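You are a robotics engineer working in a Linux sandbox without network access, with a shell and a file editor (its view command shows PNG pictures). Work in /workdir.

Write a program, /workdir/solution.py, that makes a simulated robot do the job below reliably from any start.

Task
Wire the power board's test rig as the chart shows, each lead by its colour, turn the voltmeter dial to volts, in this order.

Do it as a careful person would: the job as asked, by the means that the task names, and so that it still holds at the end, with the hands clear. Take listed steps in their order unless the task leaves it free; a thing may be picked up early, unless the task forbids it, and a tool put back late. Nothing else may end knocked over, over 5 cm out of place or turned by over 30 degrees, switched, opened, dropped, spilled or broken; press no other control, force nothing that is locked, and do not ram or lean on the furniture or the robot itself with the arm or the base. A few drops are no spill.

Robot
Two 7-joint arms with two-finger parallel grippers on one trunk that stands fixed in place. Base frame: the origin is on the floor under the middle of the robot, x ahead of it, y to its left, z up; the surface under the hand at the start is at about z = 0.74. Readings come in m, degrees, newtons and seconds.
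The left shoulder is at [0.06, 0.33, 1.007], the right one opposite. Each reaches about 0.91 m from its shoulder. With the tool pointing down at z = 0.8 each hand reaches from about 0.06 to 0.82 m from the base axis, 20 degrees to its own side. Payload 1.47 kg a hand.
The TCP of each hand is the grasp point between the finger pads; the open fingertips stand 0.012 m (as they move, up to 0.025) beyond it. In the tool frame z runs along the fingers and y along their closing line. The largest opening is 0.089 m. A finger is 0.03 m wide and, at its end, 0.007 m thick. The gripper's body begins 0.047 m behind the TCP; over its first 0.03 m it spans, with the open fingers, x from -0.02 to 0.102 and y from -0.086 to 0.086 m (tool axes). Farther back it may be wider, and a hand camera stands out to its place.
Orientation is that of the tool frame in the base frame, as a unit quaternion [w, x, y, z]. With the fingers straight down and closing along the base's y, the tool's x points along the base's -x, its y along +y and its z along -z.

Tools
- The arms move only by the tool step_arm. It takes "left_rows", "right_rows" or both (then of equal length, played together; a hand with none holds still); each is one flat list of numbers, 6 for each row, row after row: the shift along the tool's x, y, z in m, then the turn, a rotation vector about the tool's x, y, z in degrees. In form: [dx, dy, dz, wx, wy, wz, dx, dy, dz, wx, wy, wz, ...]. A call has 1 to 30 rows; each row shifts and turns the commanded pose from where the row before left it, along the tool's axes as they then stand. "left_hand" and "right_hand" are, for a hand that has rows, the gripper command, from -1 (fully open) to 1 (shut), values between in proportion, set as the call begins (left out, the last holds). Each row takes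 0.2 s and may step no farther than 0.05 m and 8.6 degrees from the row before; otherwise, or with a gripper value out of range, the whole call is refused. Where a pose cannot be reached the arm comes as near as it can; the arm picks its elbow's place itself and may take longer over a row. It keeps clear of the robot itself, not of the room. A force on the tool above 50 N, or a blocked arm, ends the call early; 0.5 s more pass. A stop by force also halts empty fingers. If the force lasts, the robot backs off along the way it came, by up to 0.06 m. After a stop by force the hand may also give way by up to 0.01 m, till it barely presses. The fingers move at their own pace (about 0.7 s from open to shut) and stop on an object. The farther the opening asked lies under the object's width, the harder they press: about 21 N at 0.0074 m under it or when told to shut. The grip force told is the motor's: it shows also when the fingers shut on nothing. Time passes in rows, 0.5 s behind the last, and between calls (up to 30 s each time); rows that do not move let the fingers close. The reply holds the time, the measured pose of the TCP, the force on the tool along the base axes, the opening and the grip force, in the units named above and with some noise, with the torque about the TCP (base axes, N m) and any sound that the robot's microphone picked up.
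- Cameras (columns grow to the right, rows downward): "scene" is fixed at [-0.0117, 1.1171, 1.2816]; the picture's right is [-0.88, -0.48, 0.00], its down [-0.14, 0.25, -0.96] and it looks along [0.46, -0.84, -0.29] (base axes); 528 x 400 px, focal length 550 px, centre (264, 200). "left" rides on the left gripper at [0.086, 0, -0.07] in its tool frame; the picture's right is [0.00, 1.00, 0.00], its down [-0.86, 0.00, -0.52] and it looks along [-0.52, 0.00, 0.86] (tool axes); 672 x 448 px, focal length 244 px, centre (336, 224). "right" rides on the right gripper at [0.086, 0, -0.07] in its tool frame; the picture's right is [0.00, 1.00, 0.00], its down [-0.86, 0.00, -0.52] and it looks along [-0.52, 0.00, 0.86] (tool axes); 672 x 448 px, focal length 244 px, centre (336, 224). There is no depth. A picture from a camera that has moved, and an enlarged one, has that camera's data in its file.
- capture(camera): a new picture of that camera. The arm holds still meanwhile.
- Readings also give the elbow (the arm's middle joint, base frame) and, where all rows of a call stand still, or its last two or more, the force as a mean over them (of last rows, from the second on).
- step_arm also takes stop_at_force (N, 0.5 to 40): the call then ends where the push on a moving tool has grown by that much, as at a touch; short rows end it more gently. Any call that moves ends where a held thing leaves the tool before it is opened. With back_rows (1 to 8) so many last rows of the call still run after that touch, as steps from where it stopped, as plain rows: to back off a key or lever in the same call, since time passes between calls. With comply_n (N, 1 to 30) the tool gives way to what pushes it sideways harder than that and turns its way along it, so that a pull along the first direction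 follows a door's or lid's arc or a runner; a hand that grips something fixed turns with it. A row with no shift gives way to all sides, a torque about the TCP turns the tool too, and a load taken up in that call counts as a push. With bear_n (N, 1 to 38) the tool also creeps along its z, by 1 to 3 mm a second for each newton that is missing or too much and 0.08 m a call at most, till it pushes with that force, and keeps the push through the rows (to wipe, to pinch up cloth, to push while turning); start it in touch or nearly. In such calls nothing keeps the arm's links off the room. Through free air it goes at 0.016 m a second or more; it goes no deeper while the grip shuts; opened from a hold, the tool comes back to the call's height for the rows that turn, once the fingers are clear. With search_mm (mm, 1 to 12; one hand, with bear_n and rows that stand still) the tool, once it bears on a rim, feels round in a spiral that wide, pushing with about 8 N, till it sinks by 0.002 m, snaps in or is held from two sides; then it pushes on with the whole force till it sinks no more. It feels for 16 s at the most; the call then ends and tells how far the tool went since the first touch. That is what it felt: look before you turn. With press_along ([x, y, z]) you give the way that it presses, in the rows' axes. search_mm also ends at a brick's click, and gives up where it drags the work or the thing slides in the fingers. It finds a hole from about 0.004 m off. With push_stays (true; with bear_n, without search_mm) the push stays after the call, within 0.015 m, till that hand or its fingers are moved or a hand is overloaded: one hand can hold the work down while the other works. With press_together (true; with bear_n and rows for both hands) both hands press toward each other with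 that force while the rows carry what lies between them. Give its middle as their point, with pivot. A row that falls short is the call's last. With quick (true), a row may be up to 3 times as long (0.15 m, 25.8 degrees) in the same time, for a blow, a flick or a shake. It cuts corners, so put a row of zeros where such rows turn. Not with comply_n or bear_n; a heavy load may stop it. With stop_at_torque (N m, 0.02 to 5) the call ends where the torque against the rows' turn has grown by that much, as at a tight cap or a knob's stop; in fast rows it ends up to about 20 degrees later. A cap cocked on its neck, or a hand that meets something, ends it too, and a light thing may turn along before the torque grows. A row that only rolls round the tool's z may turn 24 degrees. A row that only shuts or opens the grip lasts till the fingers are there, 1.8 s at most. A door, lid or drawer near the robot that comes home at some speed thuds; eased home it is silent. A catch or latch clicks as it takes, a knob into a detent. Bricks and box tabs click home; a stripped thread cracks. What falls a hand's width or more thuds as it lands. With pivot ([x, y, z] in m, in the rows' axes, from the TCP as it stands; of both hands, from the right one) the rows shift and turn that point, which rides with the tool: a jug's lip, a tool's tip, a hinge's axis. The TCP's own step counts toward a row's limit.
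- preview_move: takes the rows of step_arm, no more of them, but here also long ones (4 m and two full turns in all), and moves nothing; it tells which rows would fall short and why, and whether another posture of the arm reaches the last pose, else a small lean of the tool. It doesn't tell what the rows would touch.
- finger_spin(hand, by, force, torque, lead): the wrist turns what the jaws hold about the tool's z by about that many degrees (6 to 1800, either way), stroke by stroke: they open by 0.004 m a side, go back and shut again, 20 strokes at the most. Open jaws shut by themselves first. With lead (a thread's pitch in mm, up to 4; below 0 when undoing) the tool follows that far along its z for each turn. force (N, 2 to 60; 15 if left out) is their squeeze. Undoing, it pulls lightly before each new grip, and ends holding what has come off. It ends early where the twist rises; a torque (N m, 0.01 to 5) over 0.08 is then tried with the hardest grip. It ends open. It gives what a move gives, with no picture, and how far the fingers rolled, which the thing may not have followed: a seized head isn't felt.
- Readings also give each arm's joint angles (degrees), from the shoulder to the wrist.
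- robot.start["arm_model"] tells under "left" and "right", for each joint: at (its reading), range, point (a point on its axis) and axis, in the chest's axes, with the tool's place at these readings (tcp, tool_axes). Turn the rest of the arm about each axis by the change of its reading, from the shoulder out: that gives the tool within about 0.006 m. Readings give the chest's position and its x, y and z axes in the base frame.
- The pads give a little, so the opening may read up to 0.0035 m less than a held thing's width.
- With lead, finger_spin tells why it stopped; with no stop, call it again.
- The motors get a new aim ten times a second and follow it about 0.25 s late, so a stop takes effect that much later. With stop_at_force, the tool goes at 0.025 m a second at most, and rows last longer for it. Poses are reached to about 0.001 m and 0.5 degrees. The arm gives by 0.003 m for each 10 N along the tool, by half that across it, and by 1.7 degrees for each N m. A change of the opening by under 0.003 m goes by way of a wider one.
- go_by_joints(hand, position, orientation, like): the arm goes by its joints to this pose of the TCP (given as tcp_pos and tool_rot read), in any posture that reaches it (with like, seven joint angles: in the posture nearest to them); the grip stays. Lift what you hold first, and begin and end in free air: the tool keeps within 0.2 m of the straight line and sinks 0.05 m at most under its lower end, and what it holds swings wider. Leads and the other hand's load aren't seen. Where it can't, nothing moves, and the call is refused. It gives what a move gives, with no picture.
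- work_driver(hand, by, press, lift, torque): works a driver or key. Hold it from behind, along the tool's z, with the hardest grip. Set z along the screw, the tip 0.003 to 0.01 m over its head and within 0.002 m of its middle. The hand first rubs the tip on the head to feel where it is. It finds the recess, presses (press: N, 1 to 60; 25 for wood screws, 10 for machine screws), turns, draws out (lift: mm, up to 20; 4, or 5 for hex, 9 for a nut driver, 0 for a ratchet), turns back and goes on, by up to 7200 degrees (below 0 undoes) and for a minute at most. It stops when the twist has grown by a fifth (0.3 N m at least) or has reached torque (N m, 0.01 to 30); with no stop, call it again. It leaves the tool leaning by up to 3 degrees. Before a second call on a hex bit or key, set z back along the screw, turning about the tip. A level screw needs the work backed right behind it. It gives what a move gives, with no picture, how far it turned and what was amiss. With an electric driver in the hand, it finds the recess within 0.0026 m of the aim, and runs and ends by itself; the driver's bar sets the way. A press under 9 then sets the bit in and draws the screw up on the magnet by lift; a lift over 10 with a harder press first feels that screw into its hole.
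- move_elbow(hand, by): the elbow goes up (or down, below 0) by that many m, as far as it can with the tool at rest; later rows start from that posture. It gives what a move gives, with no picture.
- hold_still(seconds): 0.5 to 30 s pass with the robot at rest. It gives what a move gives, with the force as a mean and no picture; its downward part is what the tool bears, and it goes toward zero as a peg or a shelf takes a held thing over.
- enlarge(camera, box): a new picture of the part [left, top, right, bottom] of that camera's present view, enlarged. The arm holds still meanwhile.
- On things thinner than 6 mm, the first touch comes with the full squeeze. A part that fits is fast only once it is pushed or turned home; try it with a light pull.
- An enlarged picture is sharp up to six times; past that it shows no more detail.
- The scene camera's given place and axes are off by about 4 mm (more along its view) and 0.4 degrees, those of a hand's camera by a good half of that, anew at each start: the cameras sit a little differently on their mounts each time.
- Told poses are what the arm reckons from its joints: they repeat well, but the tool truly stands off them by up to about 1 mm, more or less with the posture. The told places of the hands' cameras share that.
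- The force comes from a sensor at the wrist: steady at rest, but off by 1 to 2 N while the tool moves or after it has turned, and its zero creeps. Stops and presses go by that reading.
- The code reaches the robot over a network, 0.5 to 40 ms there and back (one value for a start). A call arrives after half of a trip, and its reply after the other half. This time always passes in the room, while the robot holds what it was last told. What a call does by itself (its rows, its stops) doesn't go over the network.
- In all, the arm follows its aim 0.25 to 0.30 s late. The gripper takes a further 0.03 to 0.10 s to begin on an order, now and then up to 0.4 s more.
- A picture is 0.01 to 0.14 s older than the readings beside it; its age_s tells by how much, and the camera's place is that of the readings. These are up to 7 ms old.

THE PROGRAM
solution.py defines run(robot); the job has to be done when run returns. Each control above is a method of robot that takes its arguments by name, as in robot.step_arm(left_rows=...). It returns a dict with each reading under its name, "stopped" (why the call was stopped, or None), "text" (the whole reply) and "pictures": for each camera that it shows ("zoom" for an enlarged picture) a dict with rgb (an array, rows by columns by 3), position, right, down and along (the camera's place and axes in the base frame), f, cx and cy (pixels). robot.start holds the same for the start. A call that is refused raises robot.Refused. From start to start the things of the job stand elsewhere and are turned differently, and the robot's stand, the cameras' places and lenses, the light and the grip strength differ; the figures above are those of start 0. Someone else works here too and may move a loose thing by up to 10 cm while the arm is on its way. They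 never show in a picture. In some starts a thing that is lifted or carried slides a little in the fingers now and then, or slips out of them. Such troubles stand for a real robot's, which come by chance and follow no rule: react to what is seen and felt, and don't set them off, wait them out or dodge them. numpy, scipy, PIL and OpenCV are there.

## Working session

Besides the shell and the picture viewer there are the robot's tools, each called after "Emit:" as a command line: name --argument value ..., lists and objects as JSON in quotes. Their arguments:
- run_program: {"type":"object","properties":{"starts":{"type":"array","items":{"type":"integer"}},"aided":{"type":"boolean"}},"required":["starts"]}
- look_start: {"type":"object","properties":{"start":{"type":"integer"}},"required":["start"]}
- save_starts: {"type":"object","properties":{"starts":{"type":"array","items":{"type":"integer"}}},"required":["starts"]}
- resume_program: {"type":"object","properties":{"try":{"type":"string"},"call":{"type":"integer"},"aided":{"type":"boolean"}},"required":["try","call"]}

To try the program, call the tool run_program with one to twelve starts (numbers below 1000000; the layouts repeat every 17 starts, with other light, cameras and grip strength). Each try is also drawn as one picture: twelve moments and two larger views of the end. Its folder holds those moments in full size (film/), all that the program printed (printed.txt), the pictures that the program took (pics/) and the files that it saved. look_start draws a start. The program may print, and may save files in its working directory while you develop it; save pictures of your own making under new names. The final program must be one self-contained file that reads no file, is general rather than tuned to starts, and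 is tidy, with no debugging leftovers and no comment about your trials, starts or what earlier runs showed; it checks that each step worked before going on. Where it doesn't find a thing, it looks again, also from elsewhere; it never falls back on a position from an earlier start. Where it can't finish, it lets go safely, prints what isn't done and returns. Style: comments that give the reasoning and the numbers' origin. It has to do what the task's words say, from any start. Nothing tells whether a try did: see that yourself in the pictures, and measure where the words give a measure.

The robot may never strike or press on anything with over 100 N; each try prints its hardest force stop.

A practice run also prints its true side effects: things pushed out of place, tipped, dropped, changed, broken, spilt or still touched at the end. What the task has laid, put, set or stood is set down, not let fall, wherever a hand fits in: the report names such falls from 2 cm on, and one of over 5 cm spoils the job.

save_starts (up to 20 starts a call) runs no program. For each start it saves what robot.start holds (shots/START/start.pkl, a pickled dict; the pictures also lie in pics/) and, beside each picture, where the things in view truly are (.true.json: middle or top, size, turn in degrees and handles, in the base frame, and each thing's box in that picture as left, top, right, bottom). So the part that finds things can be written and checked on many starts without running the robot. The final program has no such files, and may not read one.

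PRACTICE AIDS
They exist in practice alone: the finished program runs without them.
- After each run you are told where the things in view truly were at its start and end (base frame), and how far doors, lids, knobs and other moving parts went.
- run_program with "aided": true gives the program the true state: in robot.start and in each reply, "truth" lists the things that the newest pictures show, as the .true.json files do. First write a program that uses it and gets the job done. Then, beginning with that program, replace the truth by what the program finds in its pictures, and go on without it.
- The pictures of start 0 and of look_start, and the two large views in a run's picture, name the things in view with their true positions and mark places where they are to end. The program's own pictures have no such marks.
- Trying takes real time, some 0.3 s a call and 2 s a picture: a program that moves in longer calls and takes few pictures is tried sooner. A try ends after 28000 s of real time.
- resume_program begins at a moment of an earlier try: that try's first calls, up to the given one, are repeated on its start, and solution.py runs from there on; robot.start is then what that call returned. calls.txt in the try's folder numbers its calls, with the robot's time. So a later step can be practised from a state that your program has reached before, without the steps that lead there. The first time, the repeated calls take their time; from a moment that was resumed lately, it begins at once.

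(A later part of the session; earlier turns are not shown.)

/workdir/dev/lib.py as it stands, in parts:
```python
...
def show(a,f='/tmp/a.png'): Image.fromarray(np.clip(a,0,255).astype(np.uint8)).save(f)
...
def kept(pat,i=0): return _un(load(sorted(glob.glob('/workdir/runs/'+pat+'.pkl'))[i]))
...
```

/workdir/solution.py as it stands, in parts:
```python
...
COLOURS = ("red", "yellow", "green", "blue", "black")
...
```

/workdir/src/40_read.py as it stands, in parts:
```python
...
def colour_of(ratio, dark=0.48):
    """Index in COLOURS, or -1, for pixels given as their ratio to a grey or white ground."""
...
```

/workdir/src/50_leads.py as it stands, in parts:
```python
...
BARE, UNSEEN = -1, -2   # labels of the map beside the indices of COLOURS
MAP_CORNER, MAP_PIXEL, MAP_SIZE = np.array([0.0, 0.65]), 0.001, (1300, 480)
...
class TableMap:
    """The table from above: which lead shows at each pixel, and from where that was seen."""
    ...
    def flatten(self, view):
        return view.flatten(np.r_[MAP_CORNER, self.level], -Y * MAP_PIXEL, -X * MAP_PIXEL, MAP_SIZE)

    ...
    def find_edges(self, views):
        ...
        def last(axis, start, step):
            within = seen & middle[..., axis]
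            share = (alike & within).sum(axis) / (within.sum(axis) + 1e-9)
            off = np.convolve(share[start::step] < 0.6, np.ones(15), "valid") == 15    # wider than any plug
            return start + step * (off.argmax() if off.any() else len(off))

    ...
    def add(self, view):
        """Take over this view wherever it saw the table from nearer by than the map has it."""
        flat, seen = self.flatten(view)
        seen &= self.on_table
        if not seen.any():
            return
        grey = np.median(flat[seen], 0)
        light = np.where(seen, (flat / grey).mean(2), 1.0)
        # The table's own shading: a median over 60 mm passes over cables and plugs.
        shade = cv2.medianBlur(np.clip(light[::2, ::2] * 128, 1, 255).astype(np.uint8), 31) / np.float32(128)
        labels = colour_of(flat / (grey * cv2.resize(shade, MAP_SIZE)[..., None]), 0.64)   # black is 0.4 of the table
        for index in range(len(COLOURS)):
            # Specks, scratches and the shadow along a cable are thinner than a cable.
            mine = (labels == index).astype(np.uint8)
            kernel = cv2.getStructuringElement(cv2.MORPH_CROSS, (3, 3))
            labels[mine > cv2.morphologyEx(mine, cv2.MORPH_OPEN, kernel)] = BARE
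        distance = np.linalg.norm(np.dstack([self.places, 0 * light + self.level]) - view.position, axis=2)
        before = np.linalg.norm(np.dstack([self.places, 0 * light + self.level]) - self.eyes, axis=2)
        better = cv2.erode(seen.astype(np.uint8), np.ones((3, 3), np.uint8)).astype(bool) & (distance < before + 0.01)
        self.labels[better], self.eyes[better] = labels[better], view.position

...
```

View /tmp/a.png

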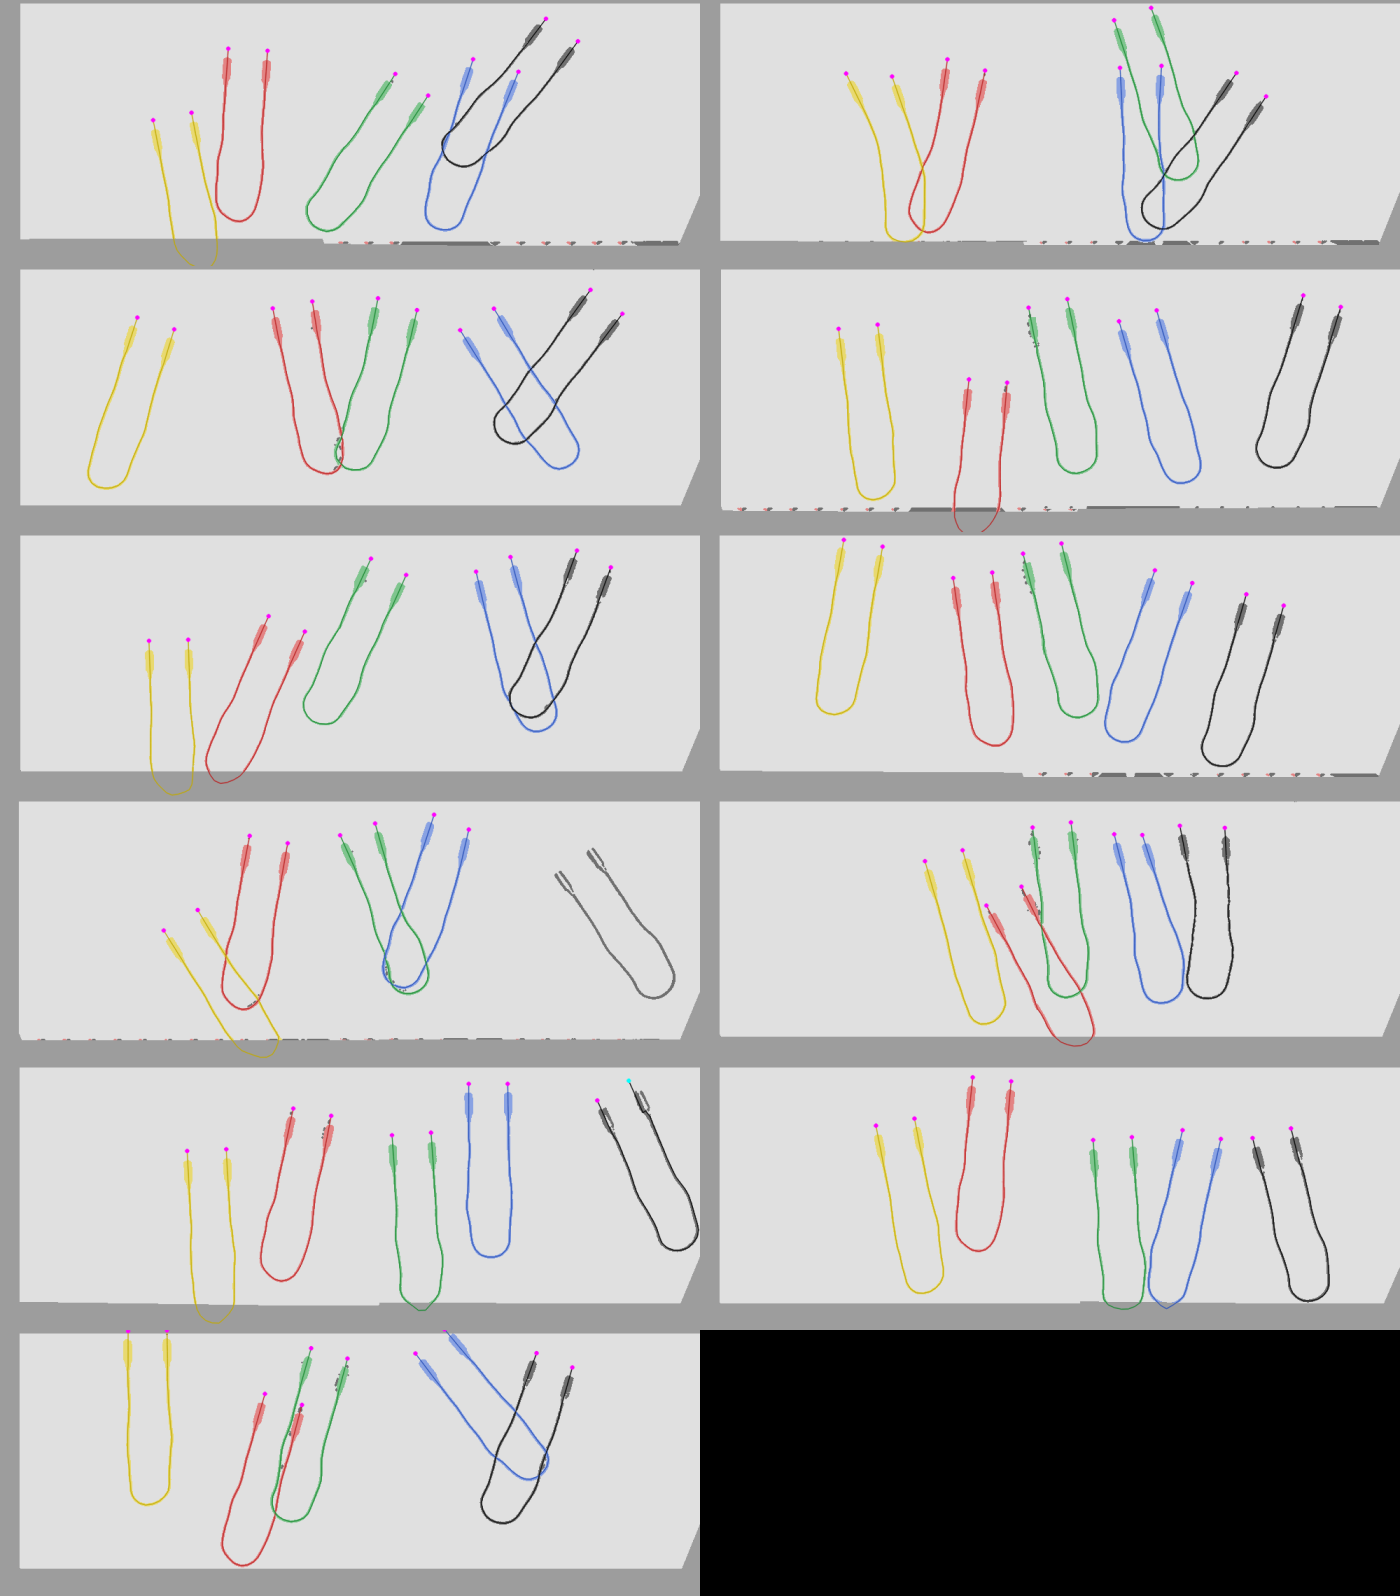

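```bash
cd /workdir && cat > dev/t20.py <<'EOF'
exec(open('dev/lib.py').read())
np.set_printoptions(linewidth=220,suppress=True)
ims=[]
for s,(r,c) in [(10,(80,975)),(14,(60,1040)),(11,(60,845)),(15,(110,950))]:
    K=kept(f'009_start{s}/k*_survey'); T=TableMap(K['views'],K['table'])
    flat,seen=T.flatten(K['views'][1])
    crop=flat[r-50:r+50,c-55:c+55]; g=np.median(crop.reshape(-1,3),0)
    ims.append(cv2.resize(crop,None,fx=3,fy=3,interpolation=cv2.INTER_CUBIC))
    print(s); print((crop[55,::2]/g).max(1).round(1))
show(np.hstack(ims))
EOF
python dev/t20.py
```

```text
10
[1.  1.  1.  1.  1.  1.  1.  1.  1.  1.  1.  1.  1.  1.  1.  1.  1.  1.  1.  1.  1.  1.  1.  1.  1.  1.  1.  1.  1.  0.9 0.9 0.9 0.9 0.8 0.7 0.6 0.5 0.3 0.3 0.6 0.7 0.7 0.6 0.3 0.6 0.9 1.  1.  1.  1.  1.  1.1 1.1 1.1
 1.1]
14
[1.  1.  1.  1.  1.  0.9 0.9 0.9 0.8 0.7 0.6 0.5 0.5 0.6 0.5 0.4 0.7 1.  1.  1.  1.  1.1 1.1 1.  1.  1.1 1.1 1.1 1.1 1.1 1.1 1.1 1.1 1.1 1.  1.  0.9 0.8 0.7 0.7 0.5 0.3 0.3 0.6 0.6 0.5 0.6 1.  1.  1.  1.  1.1 1.1 1.1
 1.1]
11
[1.  1.  1.  1.  1.  1.  1.  1.  1.  1.1 1.1 1.1 1.1 1.1 1.1 1.1 1.  1.  1.  1.  0.9 0.9 0.7 0.3 0.5 0.5 0.4 0.3 0.6 0.9 0.9 0.9 1.  1.  1.  1.1 1.1 1.  1.  1.1 1.1 1.  1.1 1.  1.  1.  1.1 1.1 1.  1.  0.9 0.9 0.8 0.2
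 0.5]
15
[0.9 0.9 1.  1.  1.  1.  1.  1.  1.  1.  1.  1.  1.  1.  1.  1.  1.  1.  0.9 0.9 0.8 0.8 0.7 0.7 0.8 0.8 0.9 0.9 0.9 1.  1.  1.  1.  1.  1.  1.  1.  1.  1.  1.  1.  1.  1.  1.  1.  0.9 0.9 0.8 0.7 0.6 0.5 0.3 0.5 0.6
 0.6]
```

View /tmp/a.png

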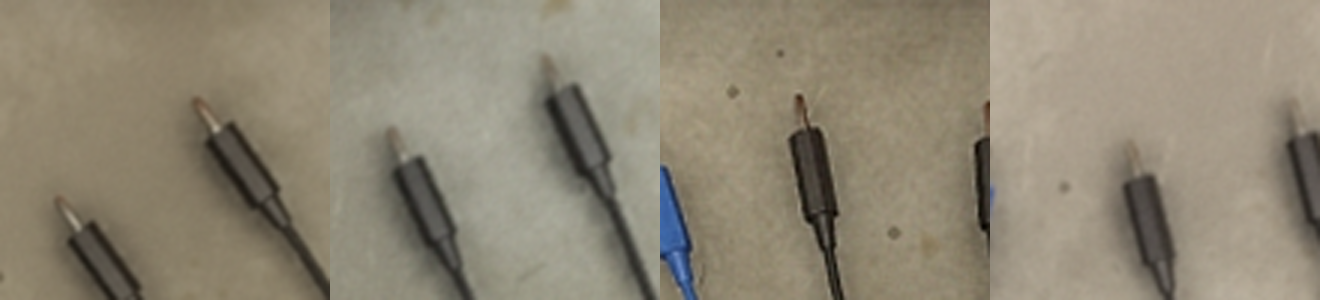

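```bash
cd /workdir && python - <<'EOF'
p='src/50_leads.py'; s=open(p).read()
s=s.replace('''        labels = colour_of(flat / (grey * cv2.resize(shade, MAP_SIZE)[..., None]), 0.64)   # black is 0.4 of the table
''','''        ratio = flat / (grey * cv2.resize(shade, MAP_SIZE)[..., None])
        labels = colour_of(ratio, 0.6)      # black has 0.4 of the table's brightness
        # A black plug's top may shine up to 0.8 between its dark flanks.
        flanked = cv2.morphologyEx(ratio.max(2), cv2.MORPH_OPEN, np.ones((9, 9), np.uint8)) < 0.55
        labels[flanked & (ratio.max(2) < 0.85) & (labels == BARE)] = COLOURS.index("black")
''')
s=s.replace("share[start::step] < 0.6","share[start::step] < 0.75")
open(p,'w').write(s)
EOF
python dev/t17.py | cut -c1-150; ls runs/006_start1 | grep -v pkl; grep -n "" runs/006_start1/calls.txt | sed -n 8,30p | cut -c1-260; sed -n 1,30p runs/006_start1/printed.txt | cut -c1-240
```

```text
1 [-0.354 -0.607  0.475] 1.0 2.2 10 mean [-1.6  0.  -0.1] max [3.  0.6 1. ] [0.525, 0.474, 0.526, 0.529, 0.53]
3 [-0.353 -0.595  0.475] 0.9 2.2 10 mean [-2.6  0.6  0.1] max [3.7 1.3 1. ] [0.524, 0.528, 0.528, 0.528, 0.53]
4 [-0.343 -0.548  0.475] 0.8 2.1 10 mean [-1.8  0.5 -0.3] max [2.7 1.  1. ] [0.525, 0.528, 0.525, 0.527, 0.528]
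7 [-0.354 -0.585  0.474] 0.9 2.2 10 mean [-2.6  0.3 -0.3] max [3.8 0.7 1. ] [0.475, 0.529, 0.528, 0.529, 0.528]
8 [-0.344 -0.605  0.475] 0.9 2.0 10 mean [-2.  -0.3  0.1] max [3.3 1.6 1. ] [0.525, 0.475, 0.527, 0.529, 0.53]
9 [-0.353 -0.598  0.476] 0.9 2.1 10 mean [-2.9  0.4 -0. ] max [3.6 1.3 0. ] [0.525, 0.53, 0.529, 0.528, 0.529]
10 [-0.349 -0.603  0.477] 0.8 2.0 10 mean [-1.9  0.1  0.1] max [3.5 0.8 1. ] [0.524, 0.494, 0.53, 0.528, 0.526]
11 [-0.344 -0.548  0.476] 0.9 2.0 10 mean [-3.2  0.7  0.2] max [4.3 1.2 2. ] [0.525, 0.529, 0.528, 0.529, 0.528]
14 [-0.348 -0.603  0.476] 0.9 2.0 10 mean [-2.1 -0.4  0.1] max [3.3 1.1 1. ] [0.525, 0.524, 0.534, 0.528, 0.526]
15 [-0.345 -0.615  0.475] 0.9 2.1 10 mean [-1.8 -0.5 -0. ] max [2.2 1.  1. ] [0.525, 0.529, 0.527, 0.533, 0.527]
16 [-0.343 -0.6    0.476] 0.8 2.1 10 mean [-2.2 -0.5  0.3] max [3.5 1.5 1. ] [0.525, 0.53, 0.527, 0.528, 0.529]
calls.txt
film
film.png
pics
printed.txt
solution.py
8:8 8.9 s step_arm
9:9 9.0 s enlarge
10:10 11.1 s step_arm
11:11 12.2 s step_arm
12:12 13.2 s step_arm
13:13 15.5 s step_arm
14:14 17.4 s step_arm
15:15 17.4 s enlarge
16:16 19.2 s step_arm
17:17 21.8 s step_arm
18:18 23.5 s step_arm
19:19 24.5 s step_arm
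20:20 25.4 s step_arm
21:21 27.7 s step_arm
22:22 27.7 s capture
23:23 29.6 s step_arm
24:24 29.6 s enlarge
25:25 31.4 s step_arm
26:26 31.4 s enlarge
27:27 33.5 s step_arm
28:28 34.5 s step_arm
29:29 35.4 s step_arm
30:30 37.0 s step_arm
mv r cmd [ 0.3477 -0.1804  1.    ] err [-0.9 -0.3 -0.5] [-0.1  0.1  0. ] F [-0.1, 0.1, -0.3] op 0.0888 0.0 t 1.2 
mv r cmd [ 0.33 -0.45  1.08] err [ 0.1 -0.6 -0.4] [ 0.2 -0.1  0.1] F [-0.1, 0.0, 0.0] op 0.0888 0.1 t 3.3 
mv l cmd [0.3703 0.1258 1.1907] err [0. 0. 0.] [0. 0. 0.] F [-0.1, -0.1, -0.1] op 0.0888 0.0 t 4.1 
mv l cmd [0.495 0.165 1.02 ] err [ 0.4  0.3 -0.1] [0.1 0.2 0. ] F [0.6, 0.0, 0.0] op 0.026 0.0 t 6.0 
PICK left red test plug [0.548 0.209 0.746] -4.0 -4.0 6
mv l cmd [0.5318 0.2098 0.97  ] err [ 0.1  0.1 -0.4] [ 0.2  0.  -0.1] F [0.1, -0.2, 0.3] op 0.026 0.0 t 7.2 
mv l cmd [0.5368 0.2098 0.8   ] err [-0.5  0.3 -0.2] [ 0.2  0.  -0.1] F [0.2, 0.2, 0.2] op 0.026 0.1 t 8.9 
mv l cmd [0.5368 0.2098 0.7673] err [-0.4 -0.2 -0.7] [ 0.2  0.  -0.1] F [0.1, -0.1, -0.2] op 0.026 0.1 t 11.1 
mv l cmd [0.5368 0.2098 0.7673] err [ 0.3  0.6 -0.7] [ 0.2  0.  -0.1] F [0.0, -0.4, -0.3] op 0.012 28.1 t 12.2 
mv l cmd [0.5368 0.2098 0.8173] err [-0.2  0.8  0.1] [ 0.2  0.  -0. ] F [-0.4, -0.1, -0.4] op 0.012 28.1 t 13.2 
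mv l cmd [0.5924 0.376  0.8173] err [-0.3 -0.4 -0.2] [-0.1 -0.1 -0. ] F [0.1, -0.1, -0.3] op 0.012 28.2 t 15.5 
mv l cmd [0.6024 0.376  0.8033] err [0.5 0.2 0. ] [-0.1 -0.1 -0. ] F [-0.1, -0.1, -0.4] op 0.012 27.9 t 17.4 
mv l cmd [0.6184 0.376  0.8033] err [-2.2  0.5 -0.9] [-0.1  0.4  0.1] F [-7.0, 0.4, 1.1] op 0.012 27.3 t 19.2 
mv l cmd [0.6274 0.376  0.8033] err [-5.5  0.2 -0.8] [-0.1  0.7 -0. ] F [-15.6, 0.0, 4.6] op 0.012 28.2 t 21.8 ['heard: snap']
SNAP True
mv l cmd [0.6274 0.376  0.8033] err [-5.4  0.3 -0.7] [-0.1  0.7 -0. ] F [-0.2, -0.1, 0.3] op 0.0216 0.1 t 23.5 
mv l cmd [0.6174 0.376  0.8433] err [ 0.1 -0.  -0.8] [-0.2 -0.1 -0. ] F [0.2, -0.2, 0.0] op 0.0216 0.0 t 24.5 
mv l cmd [0.6174 0.376  0.9   ] err [-0.  -0.2 -0.1] [-0.2 -0.1 -0. ] F [0.1, -0.2, -0.1] op 0.0216 0.0 t 25.4 
mv l cmd [0.495 0.165 1.02 ] err [ 0.7 -0.   0. ] [0.1 0.  0. ] F [-0.1, -0.1, 0.1] op 0.0256 0.1 t 27.7 
PICK left red test plug [0.547 0.151 0.746] -39.0 -39.0 39
mv l cmd [0.535  0.1567 0.97  ] err [0.9 0.6 0.2] [0.  0.1 0.1] F [-0.2, 0.0, 0.2] op 0.0256 0.1 t 29.6 
mv l cmd [0.54   0.1567 0.8   ] err [ 0.5 -0.2 -0.3] [0.  0.1 0.1] F [-0.3, -0.1, 0.6] op 0.0256 0.1 t 31.4 
mv l cmd [0.54   0.1567 0.7658] err [0.1 0.1 0. ] [0.  0.1 0.1] F [0.0, 0.1, -0.1] op 0.0256 0.1 t 33.5 
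mv l cmd [0.54   0.1567 0.7658] err [0.1 0.2 0. ] [0.  0.1 0.1] F [0.0, 0.2, 0.1] op 0.012 28.2 t 34.5 
mv l cmd [0.54   0.1567 0.8158] err [-0.1  0.3 -0.1] [0.  0.1 0.1] F [-0.4, 0.2, -0.1] op 0.012 28.3 t 35.4 
mv l cmd [0.5945 0.241  0.8158] err [ 0.7 -0.  -0.2] [ 0.2 -0.1 -0.2] F [0.3, -0.3, 0.0] op 0.012 27.7 t 37.0 
mv l cmd [0.6045 0.241  0.8018] err [ 0.5 -0.   0.1] [0.1 0.1 0.2] F [0.1, 0.4, -0.1] op 0.012 28.0 t 38.1 
mv l cmd [0.6205 0.241  0.8018] err [-1.6  0.3 -0.2] [0.2 0.3 0.2] F [-7.0, 1.4, 2.6] op 0.012 27.4 t 39.9 
mv l cmd [0.6295 0.241  0.8018] err [-4.8  0.4 -0.1] [0.3 0.7 0.2] F [-15.1, 3.5, 5.9] op 0.012 27.8 t 42.4 ['heard: snap']
SNAP True
```

```bash
cd /workdir && grep -n -A62 "def run" runs/006_start1/solution.py | cut -c1-220; grep -h -i "search\|bear\|felt\|sank\|sunk" runs/00[2-8]*/printed.txt | cut -c1-420 | head -12
```

```text
53:def run(robot):
54-    b=Bot(robot); T0=time.time()
55-    dial=[t for t in robot.start['truth'] if 'dial' in t['name']][0]['centre']
56-    face=dial[0]-0.04; mid=dial[1]+0.33
57-    st={'h':None,'n':0}
58-    def use(h):
59-        o='left' if h=='right' else 'right'
60-        if st['h']!=h:
61-            b.move(o,b.cmd[o][0]*[1,1,0]+[0,0,1.0]); b.move(o,[0.33,0.45*SG[o],1.08],toolR(0))
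62-        st['h']=h
63-    def survey(h):
64-        use(h); st['n']+=1
65-        b.move(h,b.cmd[h][0]*[1,1,0]+[0,0,max(0.9,b.cmd[h][0][2])],step=0.05-1e-6)
66-        b.move(h,[face-0.15,mid+SG[h]*0.12,1.02],toolR(0),grip=G(0.026),still=1)
67-        b.snap(h,f's{st["n"]:02d}')
68-        return [t for t in b.truth if 'plug' in t['name'] and t['centre'][2]<0.77]
69-    def pick(h,t,lean):
70-        c=np.array(t['centre']); yaw=(t['yaw']-90+90)%180-90; n=st['n']
71-        a=np.array([np.cos(np.radians(yaw)),np.sin(np.radians(yaw)),0])
72-        lim=az(h,c)-25*SG[h]; y2=max(yaw,lim) if h=='left' else min(yaw,lim)
73-        print('PICK',h,t['name'],c,yaw,y2,round(time.time()-T0))
74-        R=toolR(y2,lean); g=c-0.009*a; g[2]=0.746; g=g-R[:,2]*(0.0198-0.015*np.radians(lean)*-1)
75-        b.move(h,[g[0]-0.005,g[1],0.97],R,grip=G(0.026+abs(yaw-y2)*0.0005),still=1)
76-        b.snap(h,f'l{n:02d}',[252,90,420,202])
77-        b.move(h,[g[0],g[1],0.80],R,still=1)
78-        b.snap(h,f'h{n:02d}',[252,170,420,282])
79-        b.move(h,g,R,step=0.005,stop_at_force=5,still=1)
80-        b.move(h,grip=1)
81-        if not 0.0105<b.last[h+'_opening']<0.0135:
82-            b.move(h,grip=G(0.026)); print('BAD GRIP'); return None
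83-        b.move(h,b.cmd[h][0]+[0,0,0.05])
84-        return g[2]
85-    h='left'
86-    for col,sock,side in PLAN:
87-        S=np.array([face,dial[1]+OFF[sock],0.782])
88-        for attempt in range(3):
89-            hs='left' if S[1]>0 else 'right'
90-            ts=[t for t in survey(st['h'] or hs) if t['name'].startswith(col)]
91-            if not ts: ts=[t for t in survey('left' if st['h']=='right' else 'right') if t['name'].startswith(col)]
92-            if not ts: print('NONE'); break
93-            t=max(ts,key=lambda t:side*t['centre'][1]); c=t['centre']
94-            h=min(SH,key=lambda h:max(reach(h,c),reach(h,S-[0.02,0,0])))
95-            relay=max(reach(h,c),reach(h,S-[0.02,0,0]))>0.705
96-            if relay: h=min(SH,key=lambda h:reach(h,c))
97-            use(h); lean=6 if sock in('IN','OUT') else 0
98-            z=pick(h,t,lean)
99-            if z is None: continue
100-            R=toolR(0,lean)
101-            if relay:
102-                print('RELAY')
103-                b.move(h,[face-0.12,0.0,z+0.05],R); b.move(h,[face-0.12,0.0,z],R,step=0.005,stop_at_force=4); b.move(h,grip=G(0.026)); continue
104-            x=face-0.0205-0.0198*np.sin(np.radians(lean))
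105-            b.move(h,[x-0.03,S[1],z+0.05],R)
106-            b.move(h,[x-0.02,S[1],z+0.036],R,still=2)
107-            b.snap(h,f'i{st["n"]:02d}',[280,240,392,315] if lean==0 else [280,235,392,310])
108-            if b.last[h+'_opening']<0.008: print('LOST'); continue
109-            b.move(h,[x-0.004,S[1],z+0.036],R,step=0.003,stop_at_force=9)
110-            snap='snap' in b.last['text']
111-            if not b.last['stopped']:
112-                b.move(h,[x+0.005,S[1],z+0.036],R,step=0.001,stop_at_force=10); snap|='snap' in b.last['text']
113-            if not snap:
114-                b.move(h,bear_n=14,search_mm=6,press_along=list(R.T@[1,0,0]),still=2); snap|='snap' in b.last['text']
115-            print('SNAP',snap)
mv l cmd [0.555 0.243 0.805] err [20.3 -1.8 -1.1] [-0.2  3.6 -0.2] F [-1.1, -0.1, -0.2] op 0.0119 21.3 t 61.5 ['the left tool went since the first touch: [0.0139, -0.0009, 0.0007]', 'heard: snap', 'stopped in row 3 (left hand): it sank and bears again, or is held from two sides; the commanded pose is now the measured one']
mv l cmd [0.602  0.3231 0.8048] err [ 1.9 -0.9  1.3] [-0.5  0.3  0.4] F [-3.5, 0.6, 2.6] op 0.0116 28.2 t 140.8 ['the left tool went since the first touch: [0.0017, -0.0011, 0.0011]', 'heard: snap', 'stopped in row 3 (left hand): it sank and bears again, or is held from two sides; the commanded pose is now the measured one']
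mv l cmd [0.6126 0.0214 0.8003] err [12.7 -0.1  1.5] [ 0.9  2.9 -0.6] F [0.7, -0.1, -0.6] op 0.0116 27.8 t 178.7 ['the left tool went since the first touch: [0.0066, 0.0001, 0.0012]', 'heard: snap', 'stopped in row 3 (left hand): it sank and bears again, or is held from two sides; the commanded pose is now the measured one']
mv l cmd [0.61   0.1946 0.8002] err [10.2  0.1  5.8] [1.  2.1 0.3] F [-2.4, 1.0, 0.0] op 0.012 27.6 t 208.5 ['the left tool went since the first touch: [0.0101, 0.0001, 0.0056]', 'stopped in row 3 (left hand): it sank and bears again, or is held from two sides; the commanded pose is now the measured one']
mv l cmd [0.6176 0.1952 0.8008] err [ 6.  -0.6  0.8] [ 3.   1.8 -0.1] F [-1.3, 0.6, -0.3] op 0.012 27.8 t 238.9 ['the left tool went since the first touch: [0.0057, -0.0008, 0.0007]', 'heard: snap', 'stopped in row 3 (left hand): it sank and bears again, or is held from two sides; the commanded pose is now the measured one']
mv r cmd [ 0.6127 -0.0711  0.8   ] err [ 7.5  0.1 -1.9] [0.1 2.2 0. ] F [-0.6, 0.2, -0.1] op 0.012 27.9 t 266.0 ['the right tool went since the first touch: [0.0073, 0.0001, -0.0021]', 'stopped in row 3 (right hand): it sank and bears again, or is held from two sides; the commanded pose is now the measured one']
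mv r cmd [ 0.6087 -0.0701  0.8007] err [15.1 -0.9  3.9] [-0.7  3.1  0.2] F [-1.1, -0.4, -0.5] op 0.0116 28.4 t 292.0 ['the right tool went since the first touch: [0.015, -0.0008, 0.004]', 'heard: snap', 'stopped in row 3 (right hand): it sank and bears again, or is held from two sides; the commanded pose is now the measured one']
mv r cmd [ 0.6098 -0.2087  0.8001] err [14.9  1.   6. ] [-0.2  3.   0.1] F [-1.8, 0.0, -0.6] op 0.012 28.0 t 316.0 ['the right tool went since the first touch: [0.0147, 0.0009, 0.0059]', 'heard: snap', 'stopped in row 3 (right hand): it sank and bears again, or is held from two sides; the commanded pose is now the measured one']
mv r cmd [ 0.6118 -0.2605  0.8001] err [15.1  0.7  6.1] [0.  2.9 0.3] F [-1.8, -0.3, -0.3] op 0.012 28.4 t 346.1 ['the right tool went since the first touch: [0.0147, 0.0009, 0.0057]', 'heard: snap', 'stopped in row 3 (right hand): it sank and bears again, or is held from two sides; the commanded pose is now the measured one']
mv l cmd [0.6179 0.2412 0.8016] err [5.9 1.3 0.9] [-3.2  2.1 -0.5] F [-0.7, 0.3, -0.4] op 0.0116 27.7 t 48.1 ['the left tool went since the first touch: [0.0055, 0.0013, 0.0006]', 'heard: snap', 'stopped in row 3 (left hand): it sank and bears again, or is held from two sides; the commanded pose is now the measured one']
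mv r cmd [ 0.612  -0.2619  0.7988] err [13.8  2.6  2.5] [0.5 1.5 0.9] F [1.4, 0.4, -0.7] op 0.0116 27.7 t 284.8 ['the right tool went since the first touch: [0.0134, 0.0025, 0.0019]', 'heard: snap', 'stopped in row 3 (right hand): it sank and bears again, or is held from two sides; the commanded pose is now the measured one']
mv l cmd [0.6694 0.3244 0.8036] err [ 4.6 -1.7  1. ] [3.1 1.6 0.8] F [1.6, -0.9, -0.8] op 0.012 28.3 t 73.7 ['the left tool went since the first touch: [0.0045, -0.0016, 0.001]', 'heard: snap', 'stopped in row 3 (left hand): it sank and bears again, or is held from two sides; the commanded pose is now the measured one']
```

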